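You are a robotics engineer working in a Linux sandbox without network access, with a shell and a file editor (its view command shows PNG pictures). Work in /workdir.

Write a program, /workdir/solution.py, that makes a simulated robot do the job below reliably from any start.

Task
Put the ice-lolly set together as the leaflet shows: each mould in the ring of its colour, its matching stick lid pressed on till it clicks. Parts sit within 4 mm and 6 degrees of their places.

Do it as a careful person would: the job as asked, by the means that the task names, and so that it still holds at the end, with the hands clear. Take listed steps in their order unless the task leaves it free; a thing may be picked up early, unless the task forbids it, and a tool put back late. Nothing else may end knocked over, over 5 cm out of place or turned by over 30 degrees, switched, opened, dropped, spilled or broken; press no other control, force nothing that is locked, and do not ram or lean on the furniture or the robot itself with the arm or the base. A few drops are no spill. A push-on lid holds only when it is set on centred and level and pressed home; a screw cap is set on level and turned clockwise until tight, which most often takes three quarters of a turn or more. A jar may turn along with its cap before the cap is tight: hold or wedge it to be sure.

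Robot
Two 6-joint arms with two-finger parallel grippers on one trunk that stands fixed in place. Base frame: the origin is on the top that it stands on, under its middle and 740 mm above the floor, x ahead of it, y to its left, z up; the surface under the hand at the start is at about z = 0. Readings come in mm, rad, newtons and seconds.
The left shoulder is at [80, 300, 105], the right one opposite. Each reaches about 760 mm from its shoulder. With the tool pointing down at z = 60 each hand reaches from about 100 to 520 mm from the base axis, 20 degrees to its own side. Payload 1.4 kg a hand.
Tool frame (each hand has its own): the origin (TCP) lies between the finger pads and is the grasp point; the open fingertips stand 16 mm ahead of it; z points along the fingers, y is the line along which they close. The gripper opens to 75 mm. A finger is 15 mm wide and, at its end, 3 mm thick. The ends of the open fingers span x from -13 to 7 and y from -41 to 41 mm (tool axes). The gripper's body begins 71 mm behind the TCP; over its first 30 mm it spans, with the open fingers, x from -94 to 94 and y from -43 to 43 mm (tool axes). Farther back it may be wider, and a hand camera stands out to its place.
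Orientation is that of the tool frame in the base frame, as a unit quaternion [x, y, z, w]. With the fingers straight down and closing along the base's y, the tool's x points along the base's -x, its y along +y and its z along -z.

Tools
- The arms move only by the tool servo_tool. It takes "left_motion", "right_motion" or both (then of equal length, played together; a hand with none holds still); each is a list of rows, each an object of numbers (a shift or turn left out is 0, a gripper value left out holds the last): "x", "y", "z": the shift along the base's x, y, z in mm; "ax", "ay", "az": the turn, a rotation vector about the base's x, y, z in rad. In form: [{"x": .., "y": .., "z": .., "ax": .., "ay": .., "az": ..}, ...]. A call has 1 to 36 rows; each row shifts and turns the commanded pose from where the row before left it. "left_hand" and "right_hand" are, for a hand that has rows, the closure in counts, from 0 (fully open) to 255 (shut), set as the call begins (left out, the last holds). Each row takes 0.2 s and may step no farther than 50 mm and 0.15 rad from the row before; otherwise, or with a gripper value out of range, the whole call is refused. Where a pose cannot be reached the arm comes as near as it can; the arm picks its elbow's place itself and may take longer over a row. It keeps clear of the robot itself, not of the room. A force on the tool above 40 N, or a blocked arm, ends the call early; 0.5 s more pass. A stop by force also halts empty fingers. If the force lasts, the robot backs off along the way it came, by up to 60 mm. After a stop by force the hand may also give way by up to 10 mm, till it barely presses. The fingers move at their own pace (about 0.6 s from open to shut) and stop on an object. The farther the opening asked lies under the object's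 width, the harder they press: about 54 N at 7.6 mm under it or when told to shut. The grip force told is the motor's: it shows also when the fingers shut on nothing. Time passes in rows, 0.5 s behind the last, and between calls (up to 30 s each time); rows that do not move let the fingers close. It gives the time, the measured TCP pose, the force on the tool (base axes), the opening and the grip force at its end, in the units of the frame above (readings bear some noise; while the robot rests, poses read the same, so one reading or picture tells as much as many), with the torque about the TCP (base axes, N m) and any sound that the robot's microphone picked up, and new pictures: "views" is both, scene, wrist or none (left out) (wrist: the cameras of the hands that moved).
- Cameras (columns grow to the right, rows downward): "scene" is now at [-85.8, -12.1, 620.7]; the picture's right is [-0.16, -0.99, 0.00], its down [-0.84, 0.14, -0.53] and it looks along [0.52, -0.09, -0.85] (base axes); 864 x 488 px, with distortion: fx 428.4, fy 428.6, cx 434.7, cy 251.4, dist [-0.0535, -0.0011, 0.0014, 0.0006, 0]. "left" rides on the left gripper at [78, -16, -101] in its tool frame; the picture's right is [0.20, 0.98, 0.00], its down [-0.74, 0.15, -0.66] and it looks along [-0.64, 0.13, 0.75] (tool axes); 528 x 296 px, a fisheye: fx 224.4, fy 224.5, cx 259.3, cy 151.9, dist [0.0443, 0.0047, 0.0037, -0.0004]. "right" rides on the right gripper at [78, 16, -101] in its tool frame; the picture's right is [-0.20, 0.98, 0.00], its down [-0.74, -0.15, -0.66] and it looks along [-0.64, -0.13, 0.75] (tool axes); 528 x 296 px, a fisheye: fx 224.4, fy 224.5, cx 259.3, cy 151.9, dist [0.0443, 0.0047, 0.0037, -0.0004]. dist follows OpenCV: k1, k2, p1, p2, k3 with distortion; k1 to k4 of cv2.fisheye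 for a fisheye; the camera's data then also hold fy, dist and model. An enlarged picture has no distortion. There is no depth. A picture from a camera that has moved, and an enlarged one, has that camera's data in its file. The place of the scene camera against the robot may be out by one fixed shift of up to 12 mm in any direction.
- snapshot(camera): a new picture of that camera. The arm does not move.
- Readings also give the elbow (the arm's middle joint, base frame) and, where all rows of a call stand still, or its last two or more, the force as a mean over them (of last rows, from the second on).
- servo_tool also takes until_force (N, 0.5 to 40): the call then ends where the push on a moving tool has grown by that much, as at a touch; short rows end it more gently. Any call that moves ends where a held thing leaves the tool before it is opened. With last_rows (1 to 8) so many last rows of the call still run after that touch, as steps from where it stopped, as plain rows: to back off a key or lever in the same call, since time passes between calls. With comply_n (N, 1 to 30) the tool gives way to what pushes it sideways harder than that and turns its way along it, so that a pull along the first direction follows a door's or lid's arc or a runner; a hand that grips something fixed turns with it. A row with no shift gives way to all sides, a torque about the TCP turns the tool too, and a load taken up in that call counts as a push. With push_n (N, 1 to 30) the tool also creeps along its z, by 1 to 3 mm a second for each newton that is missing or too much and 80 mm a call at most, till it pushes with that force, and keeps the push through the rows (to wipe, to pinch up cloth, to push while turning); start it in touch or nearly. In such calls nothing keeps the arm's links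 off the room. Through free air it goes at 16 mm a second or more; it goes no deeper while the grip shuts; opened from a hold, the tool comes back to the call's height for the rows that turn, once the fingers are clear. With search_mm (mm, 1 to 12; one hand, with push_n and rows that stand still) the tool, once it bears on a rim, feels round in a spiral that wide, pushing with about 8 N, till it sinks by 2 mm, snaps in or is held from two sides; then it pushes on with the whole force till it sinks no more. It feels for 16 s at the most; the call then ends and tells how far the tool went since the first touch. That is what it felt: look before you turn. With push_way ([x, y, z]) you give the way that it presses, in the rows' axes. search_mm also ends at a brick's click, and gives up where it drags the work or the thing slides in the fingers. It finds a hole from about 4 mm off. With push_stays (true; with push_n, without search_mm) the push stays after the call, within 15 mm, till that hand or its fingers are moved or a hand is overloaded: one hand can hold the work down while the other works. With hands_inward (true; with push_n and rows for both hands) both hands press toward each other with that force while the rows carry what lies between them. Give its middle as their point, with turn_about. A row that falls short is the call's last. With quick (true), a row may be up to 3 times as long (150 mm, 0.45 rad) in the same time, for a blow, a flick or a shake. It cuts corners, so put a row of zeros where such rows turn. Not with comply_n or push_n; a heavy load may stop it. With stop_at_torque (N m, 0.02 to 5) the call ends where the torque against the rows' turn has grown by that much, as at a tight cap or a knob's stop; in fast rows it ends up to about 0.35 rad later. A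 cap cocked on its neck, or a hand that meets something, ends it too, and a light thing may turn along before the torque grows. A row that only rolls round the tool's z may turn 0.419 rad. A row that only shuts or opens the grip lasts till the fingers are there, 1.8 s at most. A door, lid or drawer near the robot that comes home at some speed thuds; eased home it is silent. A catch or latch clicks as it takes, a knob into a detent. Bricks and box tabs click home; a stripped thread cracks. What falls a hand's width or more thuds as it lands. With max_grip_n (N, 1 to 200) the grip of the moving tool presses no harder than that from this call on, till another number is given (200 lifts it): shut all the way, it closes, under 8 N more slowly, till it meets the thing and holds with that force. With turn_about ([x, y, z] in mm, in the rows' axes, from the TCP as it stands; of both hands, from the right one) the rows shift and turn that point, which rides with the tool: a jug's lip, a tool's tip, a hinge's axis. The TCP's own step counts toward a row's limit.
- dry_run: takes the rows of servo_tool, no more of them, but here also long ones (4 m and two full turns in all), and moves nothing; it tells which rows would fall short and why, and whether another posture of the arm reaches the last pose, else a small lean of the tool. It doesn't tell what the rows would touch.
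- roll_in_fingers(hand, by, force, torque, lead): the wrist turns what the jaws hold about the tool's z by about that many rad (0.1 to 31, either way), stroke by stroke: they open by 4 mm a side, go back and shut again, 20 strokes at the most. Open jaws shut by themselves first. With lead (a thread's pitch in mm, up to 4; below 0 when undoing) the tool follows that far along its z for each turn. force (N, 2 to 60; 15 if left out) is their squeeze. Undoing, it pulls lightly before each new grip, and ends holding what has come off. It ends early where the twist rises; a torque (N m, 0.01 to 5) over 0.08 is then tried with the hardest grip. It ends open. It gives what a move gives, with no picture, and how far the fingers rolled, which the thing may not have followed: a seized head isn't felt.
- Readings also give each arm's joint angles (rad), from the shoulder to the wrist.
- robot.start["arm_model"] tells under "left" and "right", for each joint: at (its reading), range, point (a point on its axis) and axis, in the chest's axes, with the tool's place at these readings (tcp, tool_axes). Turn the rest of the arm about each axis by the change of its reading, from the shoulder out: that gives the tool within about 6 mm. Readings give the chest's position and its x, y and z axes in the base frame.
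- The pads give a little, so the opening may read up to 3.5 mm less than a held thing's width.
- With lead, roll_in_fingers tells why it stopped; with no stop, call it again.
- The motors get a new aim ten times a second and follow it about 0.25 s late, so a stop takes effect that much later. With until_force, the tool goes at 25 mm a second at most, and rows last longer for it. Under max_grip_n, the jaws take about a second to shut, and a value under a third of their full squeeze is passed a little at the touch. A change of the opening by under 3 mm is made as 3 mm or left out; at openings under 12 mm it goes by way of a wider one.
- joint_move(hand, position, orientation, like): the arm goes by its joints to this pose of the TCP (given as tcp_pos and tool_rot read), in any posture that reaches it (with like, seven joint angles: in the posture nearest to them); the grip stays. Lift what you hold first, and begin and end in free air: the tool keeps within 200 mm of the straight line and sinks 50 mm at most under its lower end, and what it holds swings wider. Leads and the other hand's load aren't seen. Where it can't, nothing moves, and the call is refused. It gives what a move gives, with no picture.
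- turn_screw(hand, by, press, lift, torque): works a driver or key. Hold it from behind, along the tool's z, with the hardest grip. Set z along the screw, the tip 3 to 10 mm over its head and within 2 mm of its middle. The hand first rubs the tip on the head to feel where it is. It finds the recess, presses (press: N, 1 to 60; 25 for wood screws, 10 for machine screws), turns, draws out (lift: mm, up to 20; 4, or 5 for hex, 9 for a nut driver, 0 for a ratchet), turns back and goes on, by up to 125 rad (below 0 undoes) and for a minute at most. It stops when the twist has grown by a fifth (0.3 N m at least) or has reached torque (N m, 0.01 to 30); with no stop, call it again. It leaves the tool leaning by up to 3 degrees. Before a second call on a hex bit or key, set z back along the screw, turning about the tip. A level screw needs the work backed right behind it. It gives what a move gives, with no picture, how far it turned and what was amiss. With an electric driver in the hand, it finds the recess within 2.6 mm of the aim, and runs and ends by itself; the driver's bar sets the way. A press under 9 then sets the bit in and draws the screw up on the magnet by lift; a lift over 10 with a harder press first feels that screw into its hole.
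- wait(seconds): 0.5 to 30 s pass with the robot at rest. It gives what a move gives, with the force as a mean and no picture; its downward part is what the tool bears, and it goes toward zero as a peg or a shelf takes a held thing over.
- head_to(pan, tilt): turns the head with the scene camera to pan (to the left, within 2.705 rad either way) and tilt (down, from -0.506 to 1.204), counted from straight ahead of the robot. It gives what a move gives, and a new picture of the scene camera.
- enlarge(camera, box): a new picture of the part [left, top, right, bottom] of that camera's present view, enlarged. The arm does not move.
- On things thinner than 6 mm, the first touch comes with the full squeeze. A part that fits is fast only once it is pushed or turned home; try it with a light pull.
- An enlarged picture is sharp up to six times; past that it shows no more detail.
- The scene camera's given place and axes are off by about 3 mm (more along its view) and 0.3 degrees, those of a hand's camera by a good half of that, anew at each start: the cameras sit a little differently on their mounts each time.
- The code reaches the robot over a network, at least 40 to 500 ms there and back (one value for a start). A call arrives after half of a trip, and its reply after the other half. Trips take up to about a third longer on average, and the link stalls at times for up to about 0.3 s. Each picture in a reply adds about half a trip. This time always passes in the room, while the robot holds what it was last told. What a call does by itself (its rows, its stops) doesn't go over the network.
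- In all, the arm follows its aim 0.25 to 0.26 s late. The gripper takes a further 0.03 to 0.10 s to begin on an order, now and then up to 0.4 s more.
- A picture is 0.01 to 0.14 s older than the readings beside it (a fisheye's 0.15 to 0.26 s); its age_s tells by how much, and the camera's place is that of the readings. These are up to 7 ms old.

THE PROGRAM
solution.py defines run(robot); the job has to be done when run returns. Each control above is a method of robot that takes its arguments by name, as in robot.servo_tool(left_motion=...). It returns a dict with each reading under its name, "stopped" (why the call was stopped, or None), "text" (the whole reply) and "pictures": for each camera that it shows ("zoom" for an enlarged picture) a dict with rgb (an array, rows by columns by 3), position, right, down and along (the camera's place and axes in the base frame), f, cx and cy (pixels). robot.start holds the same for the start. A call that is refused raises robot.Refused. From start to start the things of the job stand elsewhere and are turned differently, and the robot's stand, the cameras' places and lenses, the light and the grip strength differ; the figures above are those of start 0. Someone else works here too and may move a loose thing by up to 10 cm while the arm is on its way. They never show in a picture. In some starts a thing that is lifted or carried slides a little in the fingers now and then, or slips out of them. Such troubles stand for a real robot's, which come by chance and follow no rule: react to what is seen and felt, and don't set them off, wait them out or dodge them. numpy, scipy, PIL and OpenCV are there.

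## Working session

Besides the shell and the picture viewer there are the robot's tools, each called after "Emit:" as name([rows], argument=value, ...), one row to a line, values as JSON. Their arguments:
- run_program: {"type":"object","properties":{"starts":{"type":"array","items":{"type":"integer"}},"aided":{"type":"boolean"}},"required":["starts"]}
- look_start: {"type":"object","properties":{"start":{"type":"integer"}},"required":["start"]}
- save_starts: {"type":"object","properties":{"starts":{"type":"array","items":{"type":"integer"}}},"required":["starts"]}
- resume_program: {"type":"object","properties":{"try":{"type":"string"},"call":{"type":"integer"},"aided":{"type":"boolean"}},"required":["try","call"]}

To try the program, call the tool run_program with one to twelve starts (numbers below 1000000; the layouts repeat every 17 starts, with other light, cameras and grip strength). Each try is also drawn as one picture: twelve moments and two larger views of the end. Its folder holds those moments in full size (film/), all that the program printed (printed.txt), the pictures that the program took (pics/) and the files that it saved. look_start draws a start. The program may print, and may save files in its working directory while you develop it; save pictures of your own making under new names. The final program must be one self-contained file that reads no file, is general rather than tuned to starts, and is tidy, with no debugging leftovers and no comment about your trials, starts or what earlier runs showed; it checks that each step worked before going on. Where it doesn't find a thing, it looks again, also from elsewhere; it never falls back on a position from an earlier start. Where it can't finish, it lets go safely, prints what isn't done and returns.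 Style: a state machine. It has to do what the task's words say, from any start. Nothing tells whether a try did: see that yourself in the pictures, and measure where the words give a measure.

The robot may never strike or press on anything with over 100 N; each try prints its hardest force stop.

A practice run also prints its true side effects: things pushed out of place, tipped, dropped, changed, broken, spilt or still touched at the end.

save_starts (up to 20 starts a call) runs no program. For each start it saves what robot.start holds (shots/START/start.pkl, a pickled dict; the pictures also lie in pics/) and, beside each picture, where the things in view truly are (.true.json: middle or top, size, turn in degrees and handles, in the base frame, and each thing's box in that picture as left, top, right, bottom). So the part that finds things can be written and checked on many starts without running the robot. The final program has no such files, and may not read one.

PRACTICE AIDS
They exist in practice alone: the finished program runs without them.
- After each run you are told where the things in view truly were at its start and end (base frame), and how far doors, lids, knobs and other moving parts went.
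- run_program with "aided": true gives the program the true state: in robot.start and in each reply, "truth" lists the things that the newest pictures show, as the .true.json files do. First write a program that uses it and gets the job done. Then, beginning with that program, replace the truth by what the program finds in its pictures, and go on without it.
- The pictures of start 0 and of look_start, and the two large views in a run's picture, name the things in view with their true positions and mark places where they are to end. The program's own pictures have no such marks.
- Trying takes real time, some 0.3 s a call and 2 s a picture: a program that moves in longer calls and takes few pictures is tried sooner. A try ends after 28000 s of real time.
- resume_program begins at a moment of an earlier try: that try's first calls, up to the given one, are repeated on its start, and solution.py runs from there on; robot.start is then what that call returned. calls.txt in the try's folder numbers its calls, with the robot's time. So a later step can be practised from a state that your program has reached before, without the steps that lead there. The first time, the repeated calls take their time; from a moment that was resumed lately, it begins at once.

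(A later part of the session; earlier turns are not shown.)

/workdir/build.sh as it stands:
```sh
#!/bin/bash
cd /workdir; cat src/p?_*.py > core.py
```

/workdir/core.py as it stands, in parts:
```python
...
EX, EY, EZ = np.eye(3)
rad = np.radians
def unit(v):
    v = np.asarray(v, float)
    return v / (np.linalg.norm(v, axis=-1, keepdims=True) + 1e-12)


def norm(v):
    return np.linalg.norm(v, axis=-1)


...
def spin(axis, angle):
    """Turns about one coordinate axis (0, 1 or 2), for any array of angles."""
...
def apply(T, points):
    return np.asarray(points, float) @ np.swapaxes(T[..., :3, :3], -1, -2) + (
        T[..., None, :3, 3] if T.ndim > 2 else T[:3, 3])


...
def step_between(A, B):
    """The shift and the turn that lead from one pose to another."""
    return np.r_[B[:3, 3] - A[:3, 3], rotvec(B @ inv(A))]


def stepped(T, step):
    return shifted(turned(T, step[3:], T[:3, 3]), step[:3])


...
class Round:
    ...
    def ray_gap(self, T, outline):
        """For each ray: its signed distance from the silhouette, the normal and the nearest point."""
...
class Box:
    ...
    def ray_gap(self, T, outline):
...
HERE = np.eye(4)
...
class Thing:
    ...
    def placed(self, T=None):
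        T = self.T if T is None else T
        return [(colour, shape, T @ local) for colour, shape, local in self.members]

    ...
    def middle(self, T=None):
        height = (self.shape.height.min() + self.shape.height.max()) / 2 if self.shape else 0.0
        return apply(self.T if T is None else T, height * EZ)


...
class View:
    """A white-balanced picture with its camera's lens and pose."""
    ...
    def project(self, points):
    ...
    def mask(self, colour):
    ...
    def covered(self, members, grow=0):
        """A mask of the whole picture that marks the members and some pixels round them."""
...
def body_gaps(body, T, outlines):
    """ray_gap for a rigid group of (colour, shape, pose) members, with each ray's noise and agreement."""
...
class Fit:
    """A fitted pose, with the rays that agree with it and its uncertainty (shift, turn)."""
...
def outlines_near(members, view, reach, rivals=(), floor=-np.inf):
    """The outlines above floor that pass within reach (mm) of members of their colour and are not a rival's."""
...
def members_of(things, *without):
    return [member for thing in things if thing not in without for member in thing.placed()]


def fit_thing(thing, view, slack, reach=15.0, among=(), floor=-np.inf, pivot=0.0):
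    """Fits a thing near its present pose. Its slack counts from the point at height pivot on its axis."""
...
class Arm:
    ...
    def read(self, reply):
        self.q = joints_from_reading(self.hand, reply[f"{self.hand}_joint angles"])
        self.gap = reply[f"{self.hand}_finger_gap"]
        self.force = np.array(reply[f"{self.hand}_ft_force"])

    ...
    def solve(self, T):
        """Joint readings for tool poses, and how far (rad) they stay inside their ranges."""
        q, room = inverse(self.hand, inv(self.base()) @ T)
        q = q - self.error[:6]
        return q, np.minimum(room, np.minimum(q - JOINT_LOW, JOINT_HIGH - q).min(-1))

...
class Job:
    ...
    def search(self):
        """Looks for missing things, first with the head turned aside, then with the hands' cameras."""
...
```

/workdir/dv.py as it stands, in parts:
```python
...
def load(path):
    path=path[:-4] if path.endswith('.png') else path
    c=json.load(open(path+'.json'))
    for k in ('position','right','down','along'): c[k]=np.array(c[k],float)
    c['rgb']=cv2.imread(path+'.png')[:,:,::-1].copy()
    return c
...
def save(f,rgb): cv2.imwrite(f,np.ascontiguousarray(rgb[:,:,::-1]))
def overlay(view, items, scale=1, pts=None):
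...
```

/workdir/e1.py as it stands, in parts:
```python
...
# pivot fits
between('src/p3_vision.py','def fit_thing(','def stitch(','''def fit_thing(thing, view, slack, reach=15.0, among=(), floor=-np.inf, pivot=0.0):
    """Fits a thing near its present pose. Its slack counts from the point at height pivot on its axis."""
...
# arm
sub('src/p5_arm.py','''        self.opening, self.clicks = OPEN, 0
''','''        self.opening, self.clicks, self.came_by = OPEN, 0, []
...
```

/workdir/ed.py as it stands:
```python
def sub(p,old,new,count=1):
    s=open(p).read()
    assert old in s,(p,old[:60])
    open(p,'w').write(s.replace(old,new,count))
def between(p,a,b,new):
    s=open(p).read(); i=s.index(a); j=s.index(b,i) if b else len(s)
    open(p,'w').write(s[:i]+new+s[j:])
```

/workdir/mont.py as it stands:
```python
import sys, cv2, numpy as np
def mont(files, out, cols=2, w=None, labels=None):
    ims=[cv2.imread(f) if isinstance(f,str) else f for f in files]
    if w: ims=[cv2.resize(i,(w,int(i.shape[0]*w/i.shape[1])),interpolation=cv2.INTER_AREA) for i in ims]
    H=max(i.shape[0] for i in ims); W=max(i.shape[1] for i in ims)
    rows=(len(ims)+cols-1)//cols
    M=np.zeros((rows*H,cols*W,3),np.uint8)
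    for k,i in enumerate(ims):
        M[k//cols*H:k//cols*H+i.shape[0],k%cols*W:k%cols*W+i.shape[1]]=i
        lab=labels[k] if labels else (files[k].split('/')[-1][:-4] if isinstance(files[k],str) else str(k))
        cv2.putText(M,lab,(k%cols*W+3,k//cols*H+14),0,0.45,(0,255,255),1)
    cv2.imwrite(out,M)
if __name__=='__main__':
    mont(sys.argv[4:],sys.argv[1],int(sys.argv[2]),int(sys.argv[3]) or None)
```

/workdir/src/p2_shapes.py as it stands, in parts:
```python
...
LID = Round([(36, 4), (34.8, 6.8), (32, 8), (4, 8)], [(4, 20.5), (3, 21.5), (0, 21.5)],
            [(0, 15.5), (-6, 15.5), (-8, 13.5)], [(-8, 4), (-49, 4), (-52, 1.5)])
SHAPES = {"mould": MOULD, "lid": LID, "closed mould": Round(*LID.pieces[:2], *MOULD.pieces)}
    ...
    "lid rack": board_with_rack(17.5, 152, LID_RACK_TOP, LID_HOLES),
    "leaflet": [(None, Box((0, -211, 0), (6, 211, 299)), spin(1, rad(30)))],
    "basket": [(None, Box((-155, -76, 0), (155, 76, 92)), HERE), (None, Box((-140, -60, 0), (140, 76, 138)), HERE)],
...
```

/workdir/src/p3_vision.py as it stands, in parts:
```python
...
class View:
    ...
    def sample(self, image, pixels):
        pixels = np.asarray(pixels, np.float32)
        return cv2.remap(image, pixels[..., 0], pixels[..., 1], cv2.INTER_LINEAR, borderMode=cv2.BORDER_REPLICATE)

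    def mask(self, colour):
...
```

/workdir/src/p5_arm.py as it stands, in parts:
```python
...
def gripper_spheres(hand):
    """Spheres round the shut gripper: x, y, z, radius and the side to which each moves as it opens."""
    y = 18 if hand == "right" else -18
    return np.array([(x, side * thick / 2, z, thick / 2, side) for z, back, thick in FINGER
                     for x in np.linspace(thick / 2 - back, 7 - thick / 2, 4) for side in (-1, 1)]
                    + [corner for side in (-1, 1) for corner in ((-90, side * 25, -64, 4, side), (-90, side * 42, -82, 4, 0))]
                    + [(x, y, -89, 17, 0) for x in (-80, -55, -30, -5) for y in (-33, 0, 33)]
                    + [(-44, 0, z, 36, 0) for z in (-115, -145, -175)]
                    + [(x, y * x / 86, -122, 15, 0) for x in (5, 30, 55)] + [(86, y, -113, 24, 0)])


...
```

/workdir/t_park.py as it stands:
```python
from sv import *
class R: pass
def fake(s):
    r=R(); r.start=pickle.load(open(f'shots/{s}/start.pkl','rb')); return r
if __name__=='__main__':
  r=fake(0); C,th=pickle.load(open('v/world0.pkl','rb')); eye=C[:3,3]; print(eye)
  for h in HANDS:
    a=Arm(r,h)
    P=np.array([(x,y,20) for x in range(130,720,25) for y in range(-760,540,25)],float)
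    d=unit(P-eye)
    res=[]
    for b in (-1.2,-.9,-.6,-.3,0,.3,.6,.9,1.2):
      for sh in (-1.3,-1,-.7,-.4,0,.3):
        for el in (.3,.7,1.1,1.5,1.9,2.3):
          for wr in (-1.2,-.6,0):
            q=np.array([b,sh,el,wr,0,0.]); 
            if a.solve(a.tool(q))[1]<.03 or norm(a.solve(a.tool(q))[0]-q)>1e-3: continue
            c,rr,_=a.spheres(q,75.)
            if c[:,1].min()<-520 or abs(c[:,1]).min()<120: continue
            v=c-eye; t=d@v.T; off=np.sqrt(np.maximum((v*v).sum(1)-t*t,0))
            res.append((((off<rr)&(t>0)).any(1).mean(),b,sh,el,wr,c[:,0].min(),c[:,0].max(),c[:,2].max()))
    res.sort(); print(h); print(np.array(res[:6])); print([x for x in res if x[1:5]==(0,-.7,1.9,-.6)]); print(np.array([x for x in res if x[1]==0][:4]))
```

View /workdir/v/m.png

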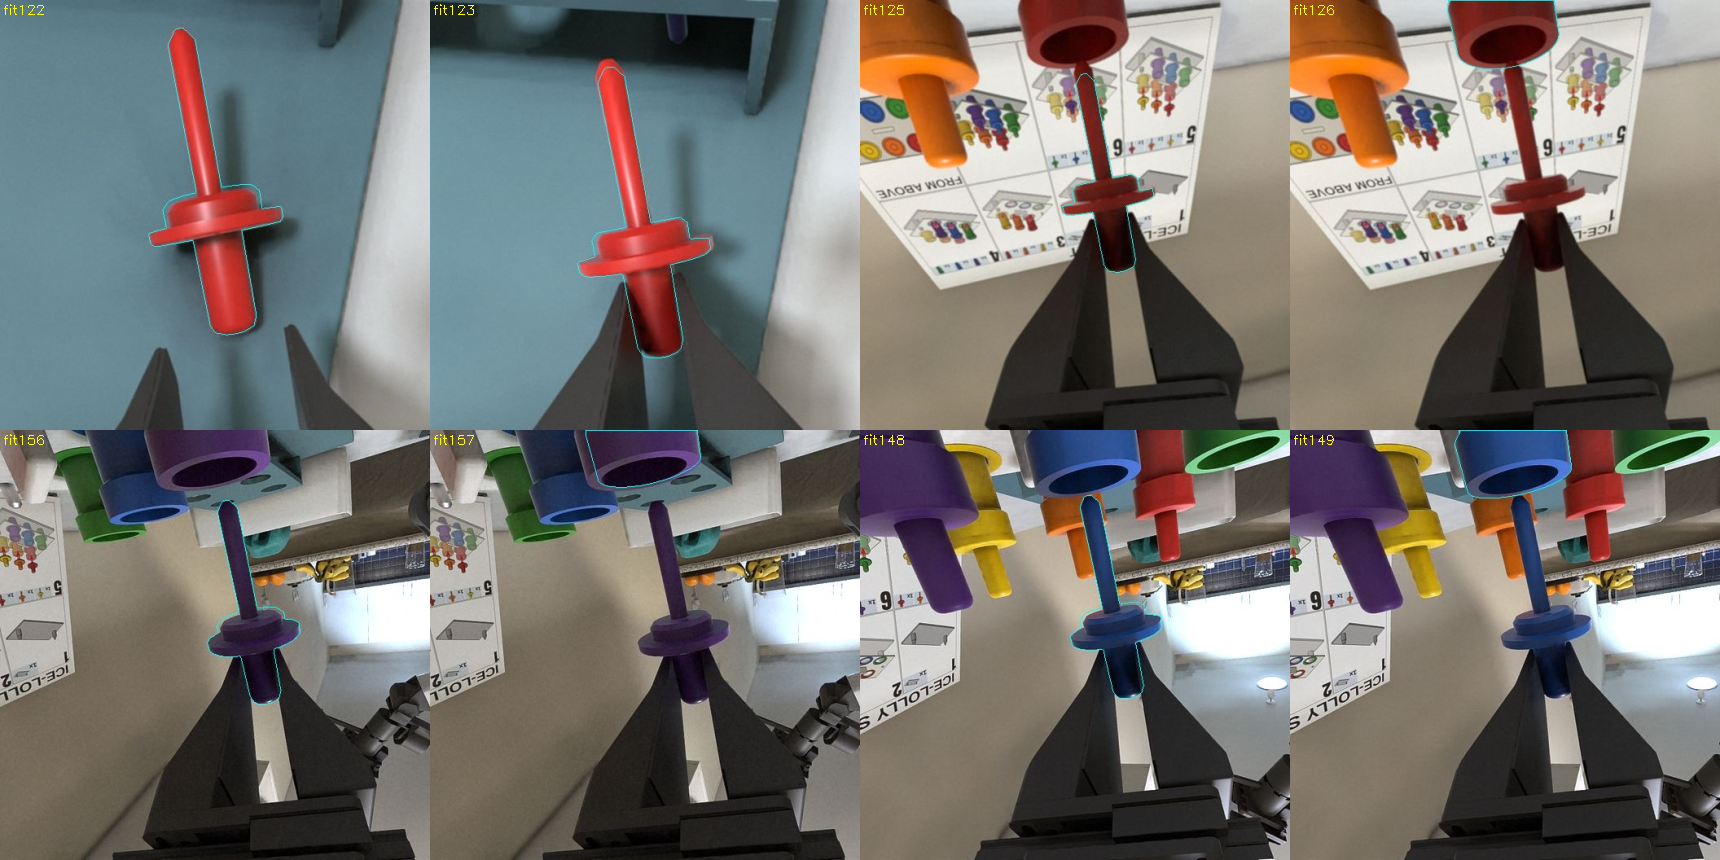

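```bash
cd /workdir && cat t_edge.py; cat > t_rel.py <<'E'
import re,glob,sys,numpy as np
rows=[]
for f in sorted(sum((glob.glob(f'runs/{r}_start*/log.txt') for r in sys.argv[1:]),[])):
    L=open(f).read().split('\n'); lean=0; last=None
    for i,l in enumerate(L):
        m=re.search(r'PLAN.*lean (-?\d+)',l)
        if m: lean=int(m.group(1))
        m=re.search(r'fit(\d+) (measure_hold\[\d\]|seat_lid) .*moved \[(.*?)\].*share=([\d.]+).*vs truth \[(.*?)\]',l)
        if m:
            e=np.array(m.group(5).split(),float)
            if m.group(2)=='seat_lid':
                nxt=next(x for x in L[i:] if x.startswith(('> ','!!')))
                rows.append((lean,np.hypot(*(last[0]-e)[:2]),np.hypot(*last[0][:2]),np.hypot(*e[:2]),last[1],float(m.group(4)),np.hypot(*np.array(m.group(3).split(),float)[:2]),nxt.startswith('!!')))
            last=e,float(m.group(4))
R=np.array(rows)
for lo,hi in ((-90,20),(20,40),(40,55),(55,70),(70,99)):
    r=R[(R[:,0]>=lo)&(R[:,0]<hi)]
    if len(r): print(lo,hi,'n',len(r),'rel med/90%%/max %.1f %.1f %.1f'%tuple(np.percentile(r[:,1],[50,90,100])),'lid %.1f mould %.1f shares %.2f %.2f moved %.1f'%tuple(np.median(r[:,2:7],0)),'fails',int(r[:,7].sum()))
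E
python3 t_rel.py 023 029 030
```

```text
from core import *
from dv import *
np.set_printoptions(precision=2,suppress=True)
W=white_of(load('runs/014_start3/pics/000_left.png')['rgb'])
ims=[]
for n,o in (('092',(189,376,93)),('113',(150,-78.7,85)),('118',(150,-78,119)),('121',(280,-34,160))):
    c=load(f'runs/014_start3/pics/{n}_zoom.png'); v=View(c,W,camera_pose(c))
    m=Thing('mould',pose(o),'yellow')
    m.T=fit_thing(m,[v],(30,30,30,.2,.2,.2),40).T
    f=fit_thing(m,[v],(30,30,30,.2,.2,.2),8)
    C=inv(v.T)@f.T
    print(n,f.count,round(f.share,2),np.std(f.gap[f.good]).round(3),'cam',C[:3,3],C[:3,2])
    im=overlay(v,[(MOULD,f.T)]); 
    for p in v.edges['yellow'][0]: cv2.circle(im,tuple(np.round(p).astype(int).tolist()),1,(0,0,255),-1)
    ims.append(cv2.resize(im,(528,528)))
cv2.imwrite('/workdir/v/a.png',np.vstack([np.hstack(ims[:2]),np.hstack(ims[2:])]))
-90 20 n 3 rel med/90%/max 4.2 4.8 5.0 lid 1.1 mould 3.9 shares 0.45 0.08 moved 3.7 fails 3
20 40 n 40 rel med/90%/max 1.4 2.4 7.8 lid 3.0 mould 2.7 shares 0.65 0.72 moved 2.5 fails 1
40 55 n 7 rel med/90%/max 1.0 2.6 3.4 lid 3.4 mould 2.7 shares 0.58 0.86 moved 2.9 fails 0
55 70 n 24 rel med/90%/max 2.8 5.5 7.7 lid 5.3 mould 2.4 shares 0.62 0.91 moved 2.5 fails 3
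70 99 n 13 rel med/90%/max 1.7 9.1 13.1 lid 2.1 mould 2.8 shares 0.62 0.58 moved 3.4 fails 4
```

```bash
cd /workdir && cat t_look.py | head -40; head -c 900 runs/030_start12/pics/*_zoom.json | head -30 | tr -d '\n' | cut -c1-700; sed -n 1,12p runs/030_start12/calls.txt; ls runs/030_start12/pics | grep png | head -16 | tr '\n' ' '
```

```text
from t_park import *
import time
s=3; r=fake(s); C,th=pickle.load(open(f'v/world{s}.pkl','rb')); th.append(Thing('robot',HERE))
arms=[Arm(r,h) for h in HANDS]
for a in arms: a.q=a.target=PARK[a.hand]
P=Planner(arms,th)
pts=np.array([apply(T,sh.height.max()*EZ) for t in th for c,sh,T in t.placed() if c in COLOURS])
for a in arms:
    sp=P.space(a); print(sp.gaps(np.array([PARK[a.hand],[0,0,1.6,1.2,0,0],[0,.5,1.2,.5,0,0]]),75.,100))
    for m in (62,40,25):
        t=time.time(); q,seen=sp.lookouts(pts,m); print(m,len(q),np.bincount((seen>0).sum(1)),time.time()-t)
==> runs/030_start12/pics/006_zoom.json <=={"position": [-82.3, -9.6, 624.1], "right": [-0.1218, -0.9926, 0.0], "down": [-0.8185, 0.1004, -0.5656], "along": [0.5614, -0.0689, -0.8247], "f": 837.4, "cx": 1159.0, "cy": 670.3, "age_s": 0.083}==> runs/030_start12/pics/007_zoom.json <=={"position": [-82.3, -9.6, 624.1], "right": [-0.1217, -0.9926, 0.0], "down": [-0.8185, 0.1004, -0.5656], "along": [0.5614, -0.0689, -0.8247], "f": 906.2, "cx": 1186.5, "cy": 267.5, "age_s": 0.093}==> runs/030_start12/pics/008_zoom.json <=={"position": [-82.3, -9.6, 624.1], "right": [-0.1217, -0.9926, 0.0], "down": [-0.8185, 0.1004, -0.5656], "along": [0.5614, -0.0689, -0.8247], "f": 863.4, "cx": 1171.6, "cy": -150.
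1 7.5 s servo_tool
2 15.0 s servo_tool
3 16.2 s head_to
4 16.4 s enlarge
5 16.6 s enlarge
6 16.8 s enlarge
7 16.9 s enlarge
8 17.1 s enlarge
9 17.3 s enlarge
10 17.5 s enlarge
11 17.7 s enlarge
12 17.9 s enlarge
000_left.png 000_right.png 000_scene.png 005_scene.png 006_zoom.png 007_zoom.png 008_zoom.png 009_zoom.png 010_zoom.png 011_zoom.png 012_zoom.png 013_zoom.png 014_zoom.png 017_left.png 020_left.png 022_left.png 
```

```bash
cd /workdir && cat > bench.py <<'E'
import sys,glob,pickle,os; sys.path.insert(0,'/workdir')
import core
from core import *
from dv import *
np.set_printoptions(precision=1,suppress=True,linewidth=200)
def cases(run):
    calls=[l.split() for l in open(run+'/calls.txt')]; n=[int(c[0]) for c in calls if c[3] in('head_to','enlarge','snapshot')]
    pics=[p for p in sorted(glob.glob(run+'/pics/*.png'),key=lambda p:int(os.path.basename(p).split('_')[0])) if '/000_' not in p]
    if len(n)!=len(pics): print(run,'mismatch',len(n),len(pics))
    P=dict(zip(n,pics)); f=open(run+'/cases.pkl','rb'); out=[]
    while True:
        try: c=pickle.load(f)
        except EOFError: return out
        c['pic']=P.get(c['call']); c['run']=run; out.append(c)
def view_of(c): return View(load(c['pic']),c['white'],c['T'])
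def others(c):
    out=[]
    for k,T,col,s in c['things']: t=Thing(k,T,col); t.seated=s; out.append(t)
    return out
def pairs(runs):
    out=[]
    for run in sorted(sum((glob.glob(f'runs/{r}_start*') for r in runs),[])):
        if not os.path.exists(run+'/cases.pkl'): continue
        C=cases(run)
        for i,c in enumerate(C):
            if c['who']=='seat_lid' and c['truth'] and C[i-4]['truth']: out.append((C[i-4],c))
    return out
E
cat > t_b1.py <<'E'
from bench import *
def fit_body2(body,T,outlines,slack,scales,bias_sd):
    prior, stiffness, b = T, np.diag(1 / np.square(np.r_[slack,bias_sd])), 0.
    for scale in scales:
        gap, normal, point, noise, agreement = body_gaps(body, T, outlines)
        px=np.concatenate([o.pixel for o in outlines.values()])*norm(point-next(iter(outlines.values())).origin[0]); gap=gap-b*px
        width = np.maximum(scale, 2.5 * noise)
        weight = (agreement > (0.3 if scale > 4 else 0.8)) / (1 + (gap / width) ** 2) ** 2
        weight = weight / np.maximum(2.5 * noise, 0.3 * scale) ** 2
        J = np.c_[normal, np.cross(point - T[:3, 3], normal),px]
        information = J.T @ (weight[:, None] * J) + stiffness
        step = np.linalg.solve(information, J.T @ (weight * gap) - stiffness @ np.r_[step_between(prior, T),b])
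        T = stepped(T, step[:6] * min(1.0, 0.35 / (norm(step[3:6]) + 1e-9))); b+=step[6]
    gap, _, _, noise, agreement = body_gaps(body, T, outlines); gap=gap-b*px
    f=Fit(T, gap, noise, (np.abs(gap) < np.maximum(3 * noise, 0.5)) & (agreement > 0.8), information); f.b=b; return f
def ft(thing,view,slack,reach,among,floor,sd):
    scales = [scale for scale in (20, 12, 8, 5, 3, 2, 1.2, 0.7, 0.4, 0.3, 0.3) if scale < reach]
    return fit_body2(thing.placed(HERE),thing.T,outlines_near(thing.placed(), view, reach, members_of(among, thing), floor),slack,scales,sd)
if __name__=='__main__':
  R=[]
  for a,b in pairs(['029','030']):
    v=view_of(a); row=[np.degrees(np.arccos(-a['tool'][2,2]))]
    for sd in (1e-3,1.):
        e=[]
        for c in (a,b):
            t=Thing(*c['thing']); f=ft(t,v,c['slack'],c['reach'],others(c),56,sd); e.append(t.middle(f.T)-c['truth']['centre']); row+=[f.share,f.b]
        ray=unit((t.T[:3,3]-v.T[:3,3])*(1,1,0)); row+=[(e[0]-e[1])@ray,(e[0]-e[1])@np.cross(EZ,ray),e[0]@ray,e[1]@ray]
    R.append(row)
  R=np.array(R); np.save('v/R.npy',R); np.set_printoptions(precision=2)
  for lo,hi in ((20,55),(55,70),(70,99)):
    r=R[(R[:,0]>=lo)&(R[:,0]<hi)]; print(lo,len(r)); print(np.median(r[:,1:],0).reshape(2,-1)); print(np.percentile(np.abs(r[:,1:]),85,axis=0).reshape(2,-1))
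E
python3 t_b1.py
```

```text
20 40
[[ 0.63 -0.    0.72 -0.    0.14 -0.65  2.32  2.26]
 [ 0.63 -0.23  0.72 -0.12 -0.22 -0.65  1.6   2.13]]
[[0.68 0.   0.84 0.   2.22 1.28 3.31 3.78]
 [0.7  0.62 0.85 0.41 2.34 1.26 2.69 3.75]]
55 21
[[ 0.63  0.    0.9  -0.    2.79 -0.38  5.23  1.56]
 [ 0.63  0.36  0.9  -0.19  5.07 -0.31  6.8   0.97]]
[[0.68 0.   0.99 0.   5.07 1.17 6.2  2.48]
 [0.69 0.72 0.99 0.51 8.52 1.24 8.67 2.83]]
70 14
[[ 0.61 -0.    0.63 -0.   -1.01 -0.74 -0.34  2.06]
 [ 0.61 -0.12  0.63 -0.07 -0.82 -0.76 -0.68  2.13]]
[[0.67 0.   0.99 0.   3.9  1.78 2.12 4.46]
 [0.68 0.34 0.99 0.74 4.62 1.83 2.26 3.98]]
```

```bash
cd /workdir && cat > t_b2.py <<'E'
from t_b1 import *
R=np.load('v/R.npy'); P=pairs(['029','030']); out=[]
for k in np.argsort(R[:,0]):
    if R[k,0]>55: print(P[k][0]['run'][5:],P[k][0]['call'],P[k][0]['thing'][2],'lean %.0f'%R[k,0],R[k,[5,7,8]],(inv(P[k][0]['thing'][1])@P[k][0]['tool'])[:3,3],'t',P[k][0]['truth']['tilt'])
for k in [k for k in np.argsort(-R[:,7])[:8:2]]:
    a,b=P[k]; v=view_of(a); t=Thing(*a['thing']); f=ft(t,v,a['slack'],8,others(a),56,1e-3); S=4
    im=overlay(v,[(LID,f.T)],S); o=outlines_near(t.placed(),v,8,members_of(others(a)),56)[t.colour]
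    for u,g in zip((v.project(o.origin+100*o.ray)+.5)*S,f.good): cv2.circle(im,(int(u[0]),int(u[1])),2,(0,255,0) if g else (0,0,255),-1)
    c=((v.project(t.middle())+.5)*S).astype(int); out.append(cv2.getRectSubPix(im,(470,1100),(float(c[0]),float(c[1]))))
cv2.imwrite('v/m.png',np.hstack(out))
E
python3 t_b2.py
```

```text
029_start7 327 red lean 59 [1.2 2.9 1.7] [-4.8  2.8 22.8] t 2
029_start4 783 blue lean 60 [1.6 2.5 0.8] [-2.7  1.  23.4] t 4
029_start0 486 green lean 60 [2.1 3.7 1.6] [-1.5  0.3 24.5] t 3
030_start12 328 yellow lean 60 [ 1.1  0.2 -1. ] [ 4.3  1.1 19.3] t 0
029_start2 496 blue lean 61 [4.4 6.1 1.7] [-12.1  -4.1  18.5] t 4
030_start4 282 yellow lean 62 [ 2.6  2.6 -0. ] [-3.5  4.1 25.7] t 2
029_start1 771 green lean 63 [4.2 4.3 0.1] [ 0.5 -1.3 22.4] t 3
030_start4 447 blue lean 63 [ 7.5  6.6 -0.8] [-5.8 -4.8 22.9] t 2
029_start0 301 red lean 64 [4.4 6.2 1.8] [ 0.5  0.2 19.4] t 1
030_start6 448 purple lean 64 [2.8 6.6 3.8] [-12.    1.3  17.9] t 3
030_start12 445 red lean 64 [4.6 6.3 1.7] [-14.1   1.3  17.7] t 3
030_start2 498 blue lean 64 [2.8 5.2 2.5] [-9.8 -3.2 16.9] t 3
030_start12 436 red lean 65 [5.1 5.9 0.8] [-13.3   1.4  18.4] t 3
030_start4 425 blue lean 65 [ 7.6  5.9 -1.7] [-6.  -4.8 22.2] t 2
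030_start2 470 purple lean 65 [2.6 4.5 1.9] [-4.   4.7 21.8] t 3
030_start12 427 red lean 65 [5.7 6.1 0.4] [-12.8   1.   18.8] t 2
030_start9 578 purple lean 65 [2.1 4.4 2.3] [-5.   5.8 22.1] t 3
030_start13 628 green lean 65 [1.6 3.1 1.5] [-7.  -5.4 26.3] t 2
029_start7 388 purple lean 67 [3.4 6.  2.6] [-10.9   2.1  18.7] t 3
030_start2 327 orange lean 67 [-0.4  0.9  1.3] [-7.9  0.8 21.1] t 1
029_start7 378 purple lean 68 [2.9 6.1 3.3] [-7.6  1.3 18.6] t 1
030_start13 292 orange lean 71 [0.9 3.1 2.3] [ 2.7  1.9 18.5] t 1
030_start6 499 blue lean 74 [-1.7  2.1  3.7] [-10.1  -0.8  19.6] t 1
030_start6 509 blue lean 74 [-3.4  0.4  3.8] [-9.8 -0.4 20.2] t 1
030_start2 380 red lean 74 [-0.7  1.1  1.9] [-4.3  1.2 16.1] t 1
030_start9 524 purple lean 75 [-12.9  -0.3  12.6] [-8.8 -0.2 17.7] t 1
029_start4 686 red lean 75 [ 0.2 -1.6 -1.8] [-2.1  0.2 24.1] t 1
030_start6 360 red lean 75 [-0.8  3.4  4.2] [-8.5 -0.3 16.5] t 1
030_start9 533 purple lean 77 [-10.2  -0.9   9.3] [-9.   0.  16.2] t 1
029_start2 472 purple lean 78 [-3.6 -0.4  3.1] [-6.4  0.3 18. ] t 0
030_start9 346 yellow lean 80 [ 0.5 -0.4 -0.9] [ 3.2  1.3 20.4] t 1
030_start9 541 purple lean 82 [-0.3  1.5  1.8] [-9.1 -0.2 15.8] t 1
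029_start1 653 purple lean 82 [-1.2 -0.6  0.6] [-8.3  0.1 17.4] t 1
029_start1 483 yellow lean 82 [ 1.1 -0.5 -1.6] [-8.   0.1 18. ] t 1
029_start7 439 blue lean 91 [-1.4 -1.5 -0.1] [-4.3  4.3 23.5] t 1
```

View /workdir/v/m.png

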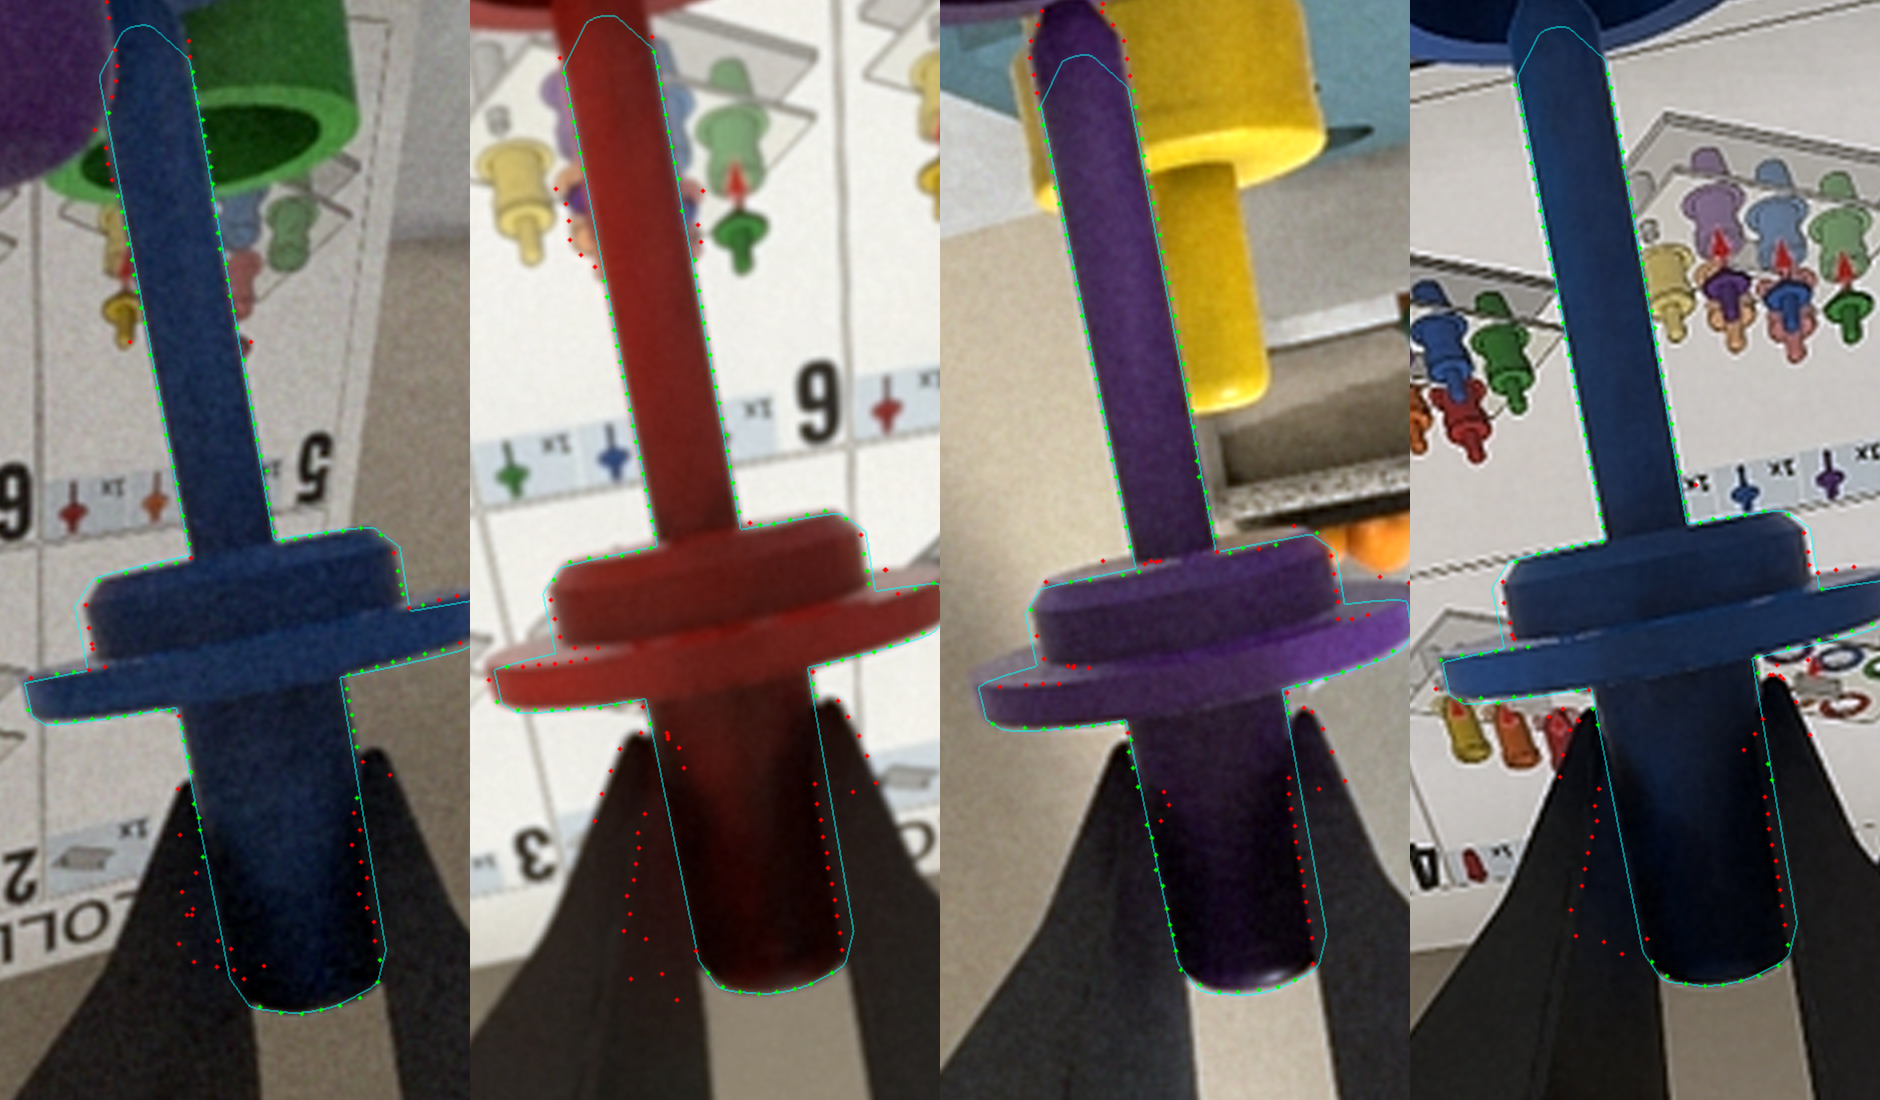

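```bash
cd /workdir && cat > t_b3.py <<'E'
from bench import *
import matplotlib
E
cat > t_b3.py <<'E'
from bench import *
# profile of the lid from clean, nearly side-on wrist views
pts=[]
for run in sorted(glob.glob('runs/030_start*')):
    C=cases(run)
    for i,c in enumerate(C):
        if c['thing'][0]=='lid' and c['slack']==STILL:
            t=Thing(*c['thing']); ray=unit(t.middle()-c['T'][:3,3])
            if abs(ray@t.T[:3,2])>.3: continue
            v=view_of(c); f=fit_thing(t,v,NEARBY,12,others(c))
            if f.share<.72: continue
            t.T=f.T; o=outlines_near(t.placed(),v,3)[t.colour]; g,n,p=LID.ray_gap(f.T,o); L=apply(inv(f.T),p); nz=n@f.T[:3,2]
            pts+=list(zip(L[:,2],np.hypot(L[:,0],L[:,1]),nz,g,-nz*(o.ray@f.T[:3,2])))
P=np.array(pts); print(len(P))
for name,m in dict(handle=(P[:,0]>8)&(P[:,0]<30),top=(P[:,0]>33)&(P[:,2]>.8),disc_side=(P[:,1]>20)&(np.abs(P[:,2])<.6),disc_top=(P[:,0]>2)&(P[:,0]<6)&(P[:,2]>.9),disc_under=(P[:,0]>-2)&(P[:,0]<2)&(P[:,2]<-.9),plug=(P[:,0]<-1)&(P[:,0]>-6.5)&(np.abs(P[:,2])<.4),plug_end=(P[:,0]<-6)&(P[:,0]>-10)&(P[:,2]<-.9),stick=(P[:,0]<-12)&(P[:,0]>-46),tip=(P[:,0]<-50)).items():
    print(name,m.sum(),np.percentile(P[m,3],[25,50,75]).round(2).tolist(),'shown face',(m&(P[:,4]>.03)).sum(),np.percentile(np.r_[0,P[m&(P[:,4]>.03),3]],[25,50,75]).round(2).tolist())
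E
python3 t_b3.py
```

```text
2803
handle 484 [-0.08, -0.01, 0.05] shown face 0 [0.0, 0.0, 0.0]
top 128 [-0.11, 0.02, 0.12] shown face 0 [0.0, 0.0, 0.0]
disc_side 62 [-0.09, -0.02, 0.12] shown face 4 [-0.01, 0.0, 0.01]
disc_top 230 [-0.42, -0.05, 0.02] shown face 18 [-0.76, -0.12, 0.1]
disc_under 104 [-0.37, 0.05, 0.33] shown face 38 [-0.98, -0.55, 0.05]
plug 95 [-1.2, -1.12, -0.97] shown face 0 [0.0, 0.0, 0.0]
plug_end 190 [-1.08, -0.82, -0.4] shown face 41 [-1.25, -1.15, -1.03]
stick 889 [-0.14, -0.05, -0.01] shown face 0 [0.0, 0.0, 0.0]
tip 104 [0.12, 0.24, 0.91] shown face 0 [0.0, 0.0, 0.0]
```

```bash
cd /workdir && python3 - <<'E'
from ed import *
sub('src/p2_shapes.py',"[(0, 15.5), (-6, 15.5), (-8, 13.5)], [(-8, 4), (-49, 4), (-52, 1.5)])","[(0, 14.4), (-5.7, 14.4), (-7, 13)], [(-7, 4), (-49, 4), (-52, 2)])")
sub('src/p2_shapes.py',"spin(1, rad(30)))]","spin(1, rad(28)))]")
sub('src/p3_vision.py',"""        pixels = np.asarray(pixels, np.float32)
        return cv2.remap(image, pixels[..., 0], pixels[..., 1], cv2.INTER_LINEAR, borderMode=cv2.BORDER_REPLICATE)
""","""        \"\"\"The image's values at any array of pixels. OpenCV takes them in rows of a limited length.\"\"\"
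        shape = np.shape(pixels)[:-1]
        count = int(np.prod(shape))
        rows = np.resize(np.float32(pixels), (1 + count // 256, 256, 2))
        values = cv2.remap(image, rows, None, cv2.INTER_LINEAR, borderMode=cv2.BORDER_REPLICATE)
        return values.reshape((-1,) + image.shape[2:])[:count].reshape(shape + image.shape[2:])
""")
sub('src/p5_arm.py',"""for corner in ((-90, side * 25, -64, 4, side), (-90, side * 42, -82, 4, 0))]""","""for corner in ((-90, side * 26, -62, 6, side), (-90, side * 42, -82, 4, 0))]""")
sub('src/p5_arm.py',"""+ [(-44, 0, z, 36, 0) for z in (-115, -145, -175)]""","""+ [(-75, 0, -112, 22, 0)] + [(-44, 0, z, 36, 0) for z in (-115, -145, -175)]""")
E
grep -n "gripper\[\[" src/*.py; ./build.sh; python3 t_b3.py; python3 t_b1.py
```

```text
src/p6_planning.py:203:        low = apply(self.tools, arm.gripper[[-1, -8, -10, -17, -19], :3])[..., 2].min(-1)
3651
handle 643 [-0.13, -0.03, 0.04] shown face 0 [0.0, 0.0, 0.0]
top 168 [0.01, 0.1, 0.4] shown face 0 [0.0, 0.0, 0.0]
disc_side 73 [-0.07, -0.01, 0.11] shown face 3 [-0.01, 0.01, 0.03]
disc_top 294 [-0.34, -0.05, 0.01] shown face 57 [-1.47, -1.0, -0.14]
disc_under 159 [-0.15, 0.03, 0.09] shown face 53 [-1.42, -0.75, 0.09]
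plug 107 [-0.15, -0.05, 0.03] shown face 0 [0.0, 0.0, 0.0]
plug_end 208 [-0.09, -0.02, 0.02] shown face 36 [-0.5, -0.05, 0.01]
stick 1165 [-0.11, -0.05, -0.01] shown face 0 [0.0, 0.0, 0.0]
tip 122 [-0.02, 0.05, 0.25] shown face 0 [0.0, 0.0, 0.0]
20 40
[[ 0.7  -0.    0.72 -0.   -0.49 -0.6   1.67  2.26]
 [ 0.69 -0.21  0.72 -0.12 -0.81 -0.59  1.12  2.13]]
[[0.77 0.   0.84 0.   2.12 1.15 2.85 3.78]
 [0.77 0.6  0.85 0.41 2.78 1.16 1.85 3.75]]
55 21
[[ 0.7  -0.    0.9  -0.    0.41 -0.31  1.86  1.56]
 [ 0.7  -0.06  0.9  -0.19  0.71 -0.29  1.77  0.97]]
[[0.74 0.   0.99 0.   1.86 1.12 2.77 2.48]
 [0.74 0.41 0.99 0.51 2.98 1.19 3.88 2.83]]
70 14
[[ 0.65 -0.    0.63 -0.   -0.83 -0.74 -0.    2.06]
 [ 0.65 -0.11  0.63 -0.07 -0.96 -0.76 -0.38  2.12]]
[[0.75 0.   1.   0.   3.51 1.78 1.72 4.46]
 [0.76 0.29 1.   0.74 4.35 1.83 1.73 3.98]]
```

```bash
cd /workdir && python3 - <<'E'
from ed import *
sub('src/p6_planning.py',"arm.gripper[[-1, -8, -10, -17, -19], :3])","arm.gripper[arm.gripper[:, 3] > 16, :3])")
E
./build.sh; grep -H "measure_hold.*REJ" runs/0{29,30}_start*/log.txt | sed 's/  */ /g; s/runs.//; s/.log.txt//' | cut -c1-170; python3 mont.py v/m.png 5 370 $(grep -H "measure_hold.*REJ" runs/0{29,30}_start*/log.txt | sed -E 's/log.txt: *(fit)([0-9]+).*/\2/' | awk -F/ '{printf "%s/%s/fit%03d.jpg\n",$1,$2,$3}' | head -15)
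```

```text
029_start1: fit105 measure_hold[0] yellow lid at [ 584.4 -393.8 29.6] t111.0 moved [-2.1 -1.4 -3. ] 3.5d n=32 share=0.19 REJECTED | vs truth [ 0.9 1.5 -0.5] t114
029_start2: fit35 measure_hold[0] orange mould at [254.9 -67.8 151.6] t0.5 moved [ 0.1 -0.2 0.3] 0.0d n=40 share=0.26 REJECTED | vs truth [0.3 1.2 6.1] t0
029_start4: fit55 measure_hold[0] yellow lid at [ 581.1 -457.3 47.5] t73.3 moved [1.2 0.1 1.8] 2.4d n=32 share=0.20 REJECTED | vs truth [ 1.1 -0.2 1.2] t71
030_start2: fit36 measure_hold[0] orange mould at [255.4 -68.7 166. ] t2.1 moved [0.6 1.4 1.5] 1.2d n=43 share=0.28 REJECTED | vs truth [0.8 0. 4.6] t2
030_start2: fit108 measure_hold[0] red lid at [ 570.3 -429.1 38.4] t104.7 moved [3.2 1.4 3.6] 23.2d n=40 share=0.22 REJECTED | vs truth [-2.1 2. 2.4] t115
030_start6: fit116 measure_hold[0] purple lid at [ 411.1 -459.7 48.5] t111.5 moved [13.4 2.6 -3.8] 5.0d n=25 share=0.13 REJECTED | vs truth [13.3 2.1 -4.6] t110
030_start6: fit117 measure_hold[0] purple lid at [ 323.3 -216.9 55.2] t68.9 moved [-3.2 2. -4.3] 2.5d n=52 share=0.27 REJECTED | vs truth [-2.9 0.5 -3.6] t67
030_start6: fit118 measure_hold[0] purple lid at [ 322.5 -215.4 51.7] t71.0 moved [-5.2 3. -6.9] 3.1d n=50 share=0.27 REJECTED | vs truth [-5. 0.9 -5.9] t67
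030_start6: fit119 measure_hold[0] purple lid at [ 259.7 -295.7 49.6] t71.4 moved [-5.8 -4.9 -9.1] 4.1d n=43 share=0.25 REJECTED | vs truth [-5.9 -3.3 -8. ] t68
030_start9: fit113 measure_hold[0] orange lid at [ 333. -443.9 66. ] t112.4 moved [ 1.4 0. -1.5] 0.8d n=61 share=0.37 REJECTED | vs truth [0.6 1.1 1.1] t113
```

View /workdir/v/m.png

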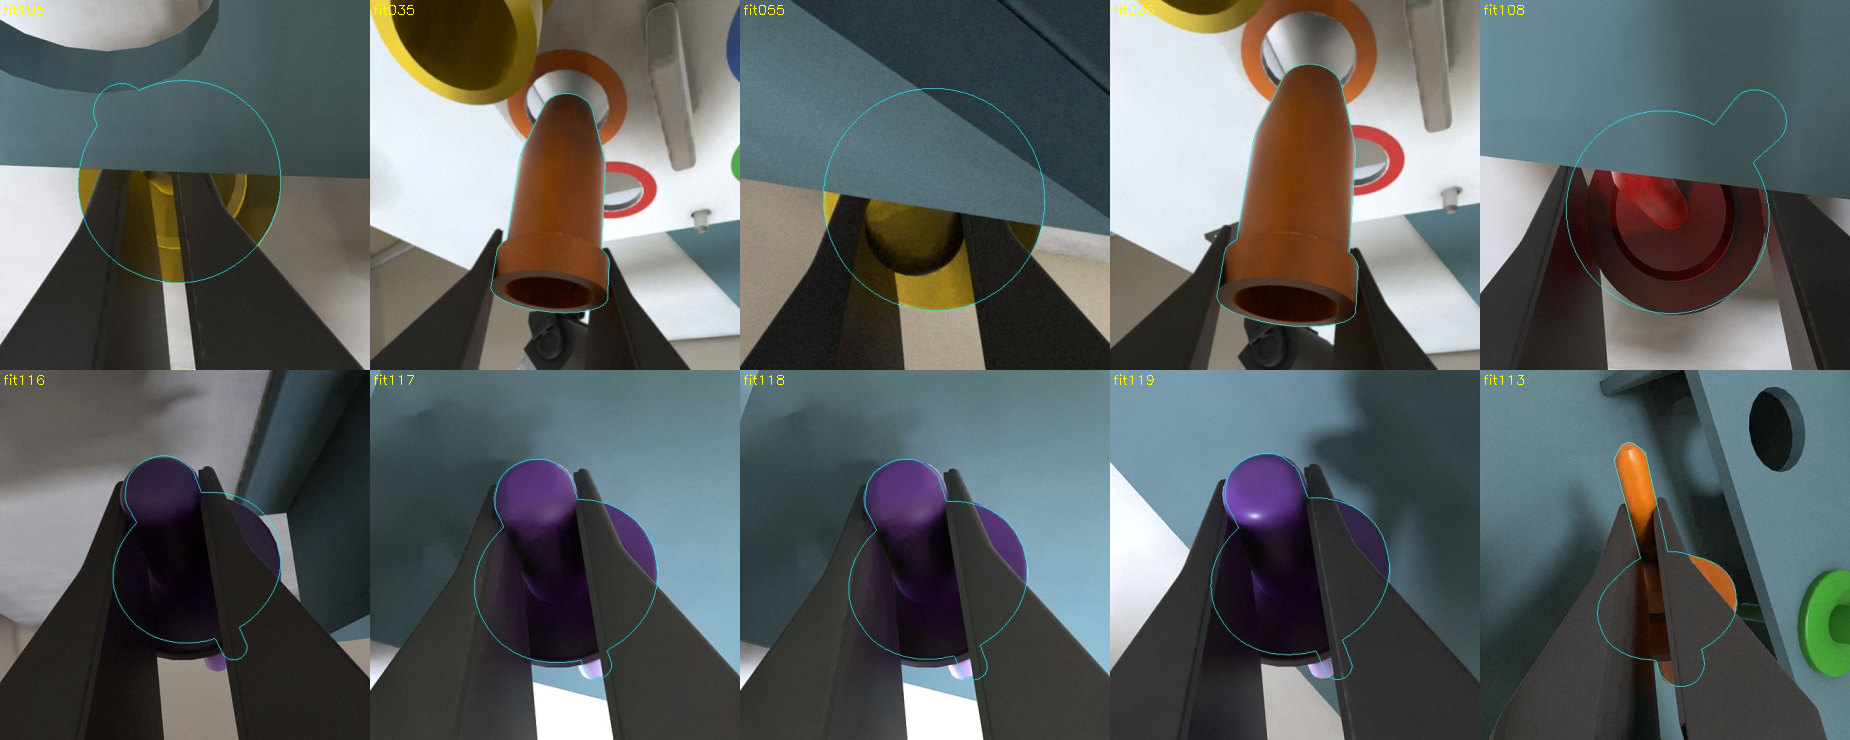

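```bash
cd /workdir && cat > t_b4.py <<'E'
from bench import *
C=[c for c in cases('runs/030_start2') if c['thing'][2]=='orange' and c['thing'][0]=='mould' and c['slack']==IN_HAND]
out=[]
for c in C[4:13:4]:
    v=view_of(c); t=Thing(*c['thing']); f=fit_thing(t,v,c['slack'],8,others(c),56); im=overlay(v,[],1); o=outlines_near(t.placed(),v,8,members_of(others(c)),56)['orange']
    print(c['call'],f.count,f.share,c['white'],np.percentile(v.hsv[v.covered(t.placed())>0],[10,50,90],axis=0).round(2).tolist())
    cv2.drawContours(im,cv2.findContours(v.mask('orange'),cv2.RETR_LIST,cv2.CHAIN_APPROX_NONE)[0],-1,(255,0,0),1)
    for u,g in zip(v.project(o.origin+100*o.ray),f.good): cv2.circle(im,(int(u[0]),int(u[1])),2,(0,255,0) if g else (0,0,255),-1)
    out.append(cv2.resize(im,(560,560)))
cv2.imwrite('v/m.png',np.hstack(out))
E
python3 t_b4.py
```

```text
109 43 0.27564102564102566 [145. 129. 110.] [[16.63, 0.48, 0.2], [23.45, 0.77, 0.57], [26.09, 0.94, 0.63]]
111 47 0.30128205128205127 [145. 129. 110.] [[16.92, 0.46, 0.21], [23.45, 0.76, 0.59], [26.38, 0.94, 0.67]]
116 62 0.32978723404255317 [145. 129. 110.] [[17.09, 0.44, 0.23], [23.2, 0.76, 0.58], [26.39, 0.92, 0.65]]
```

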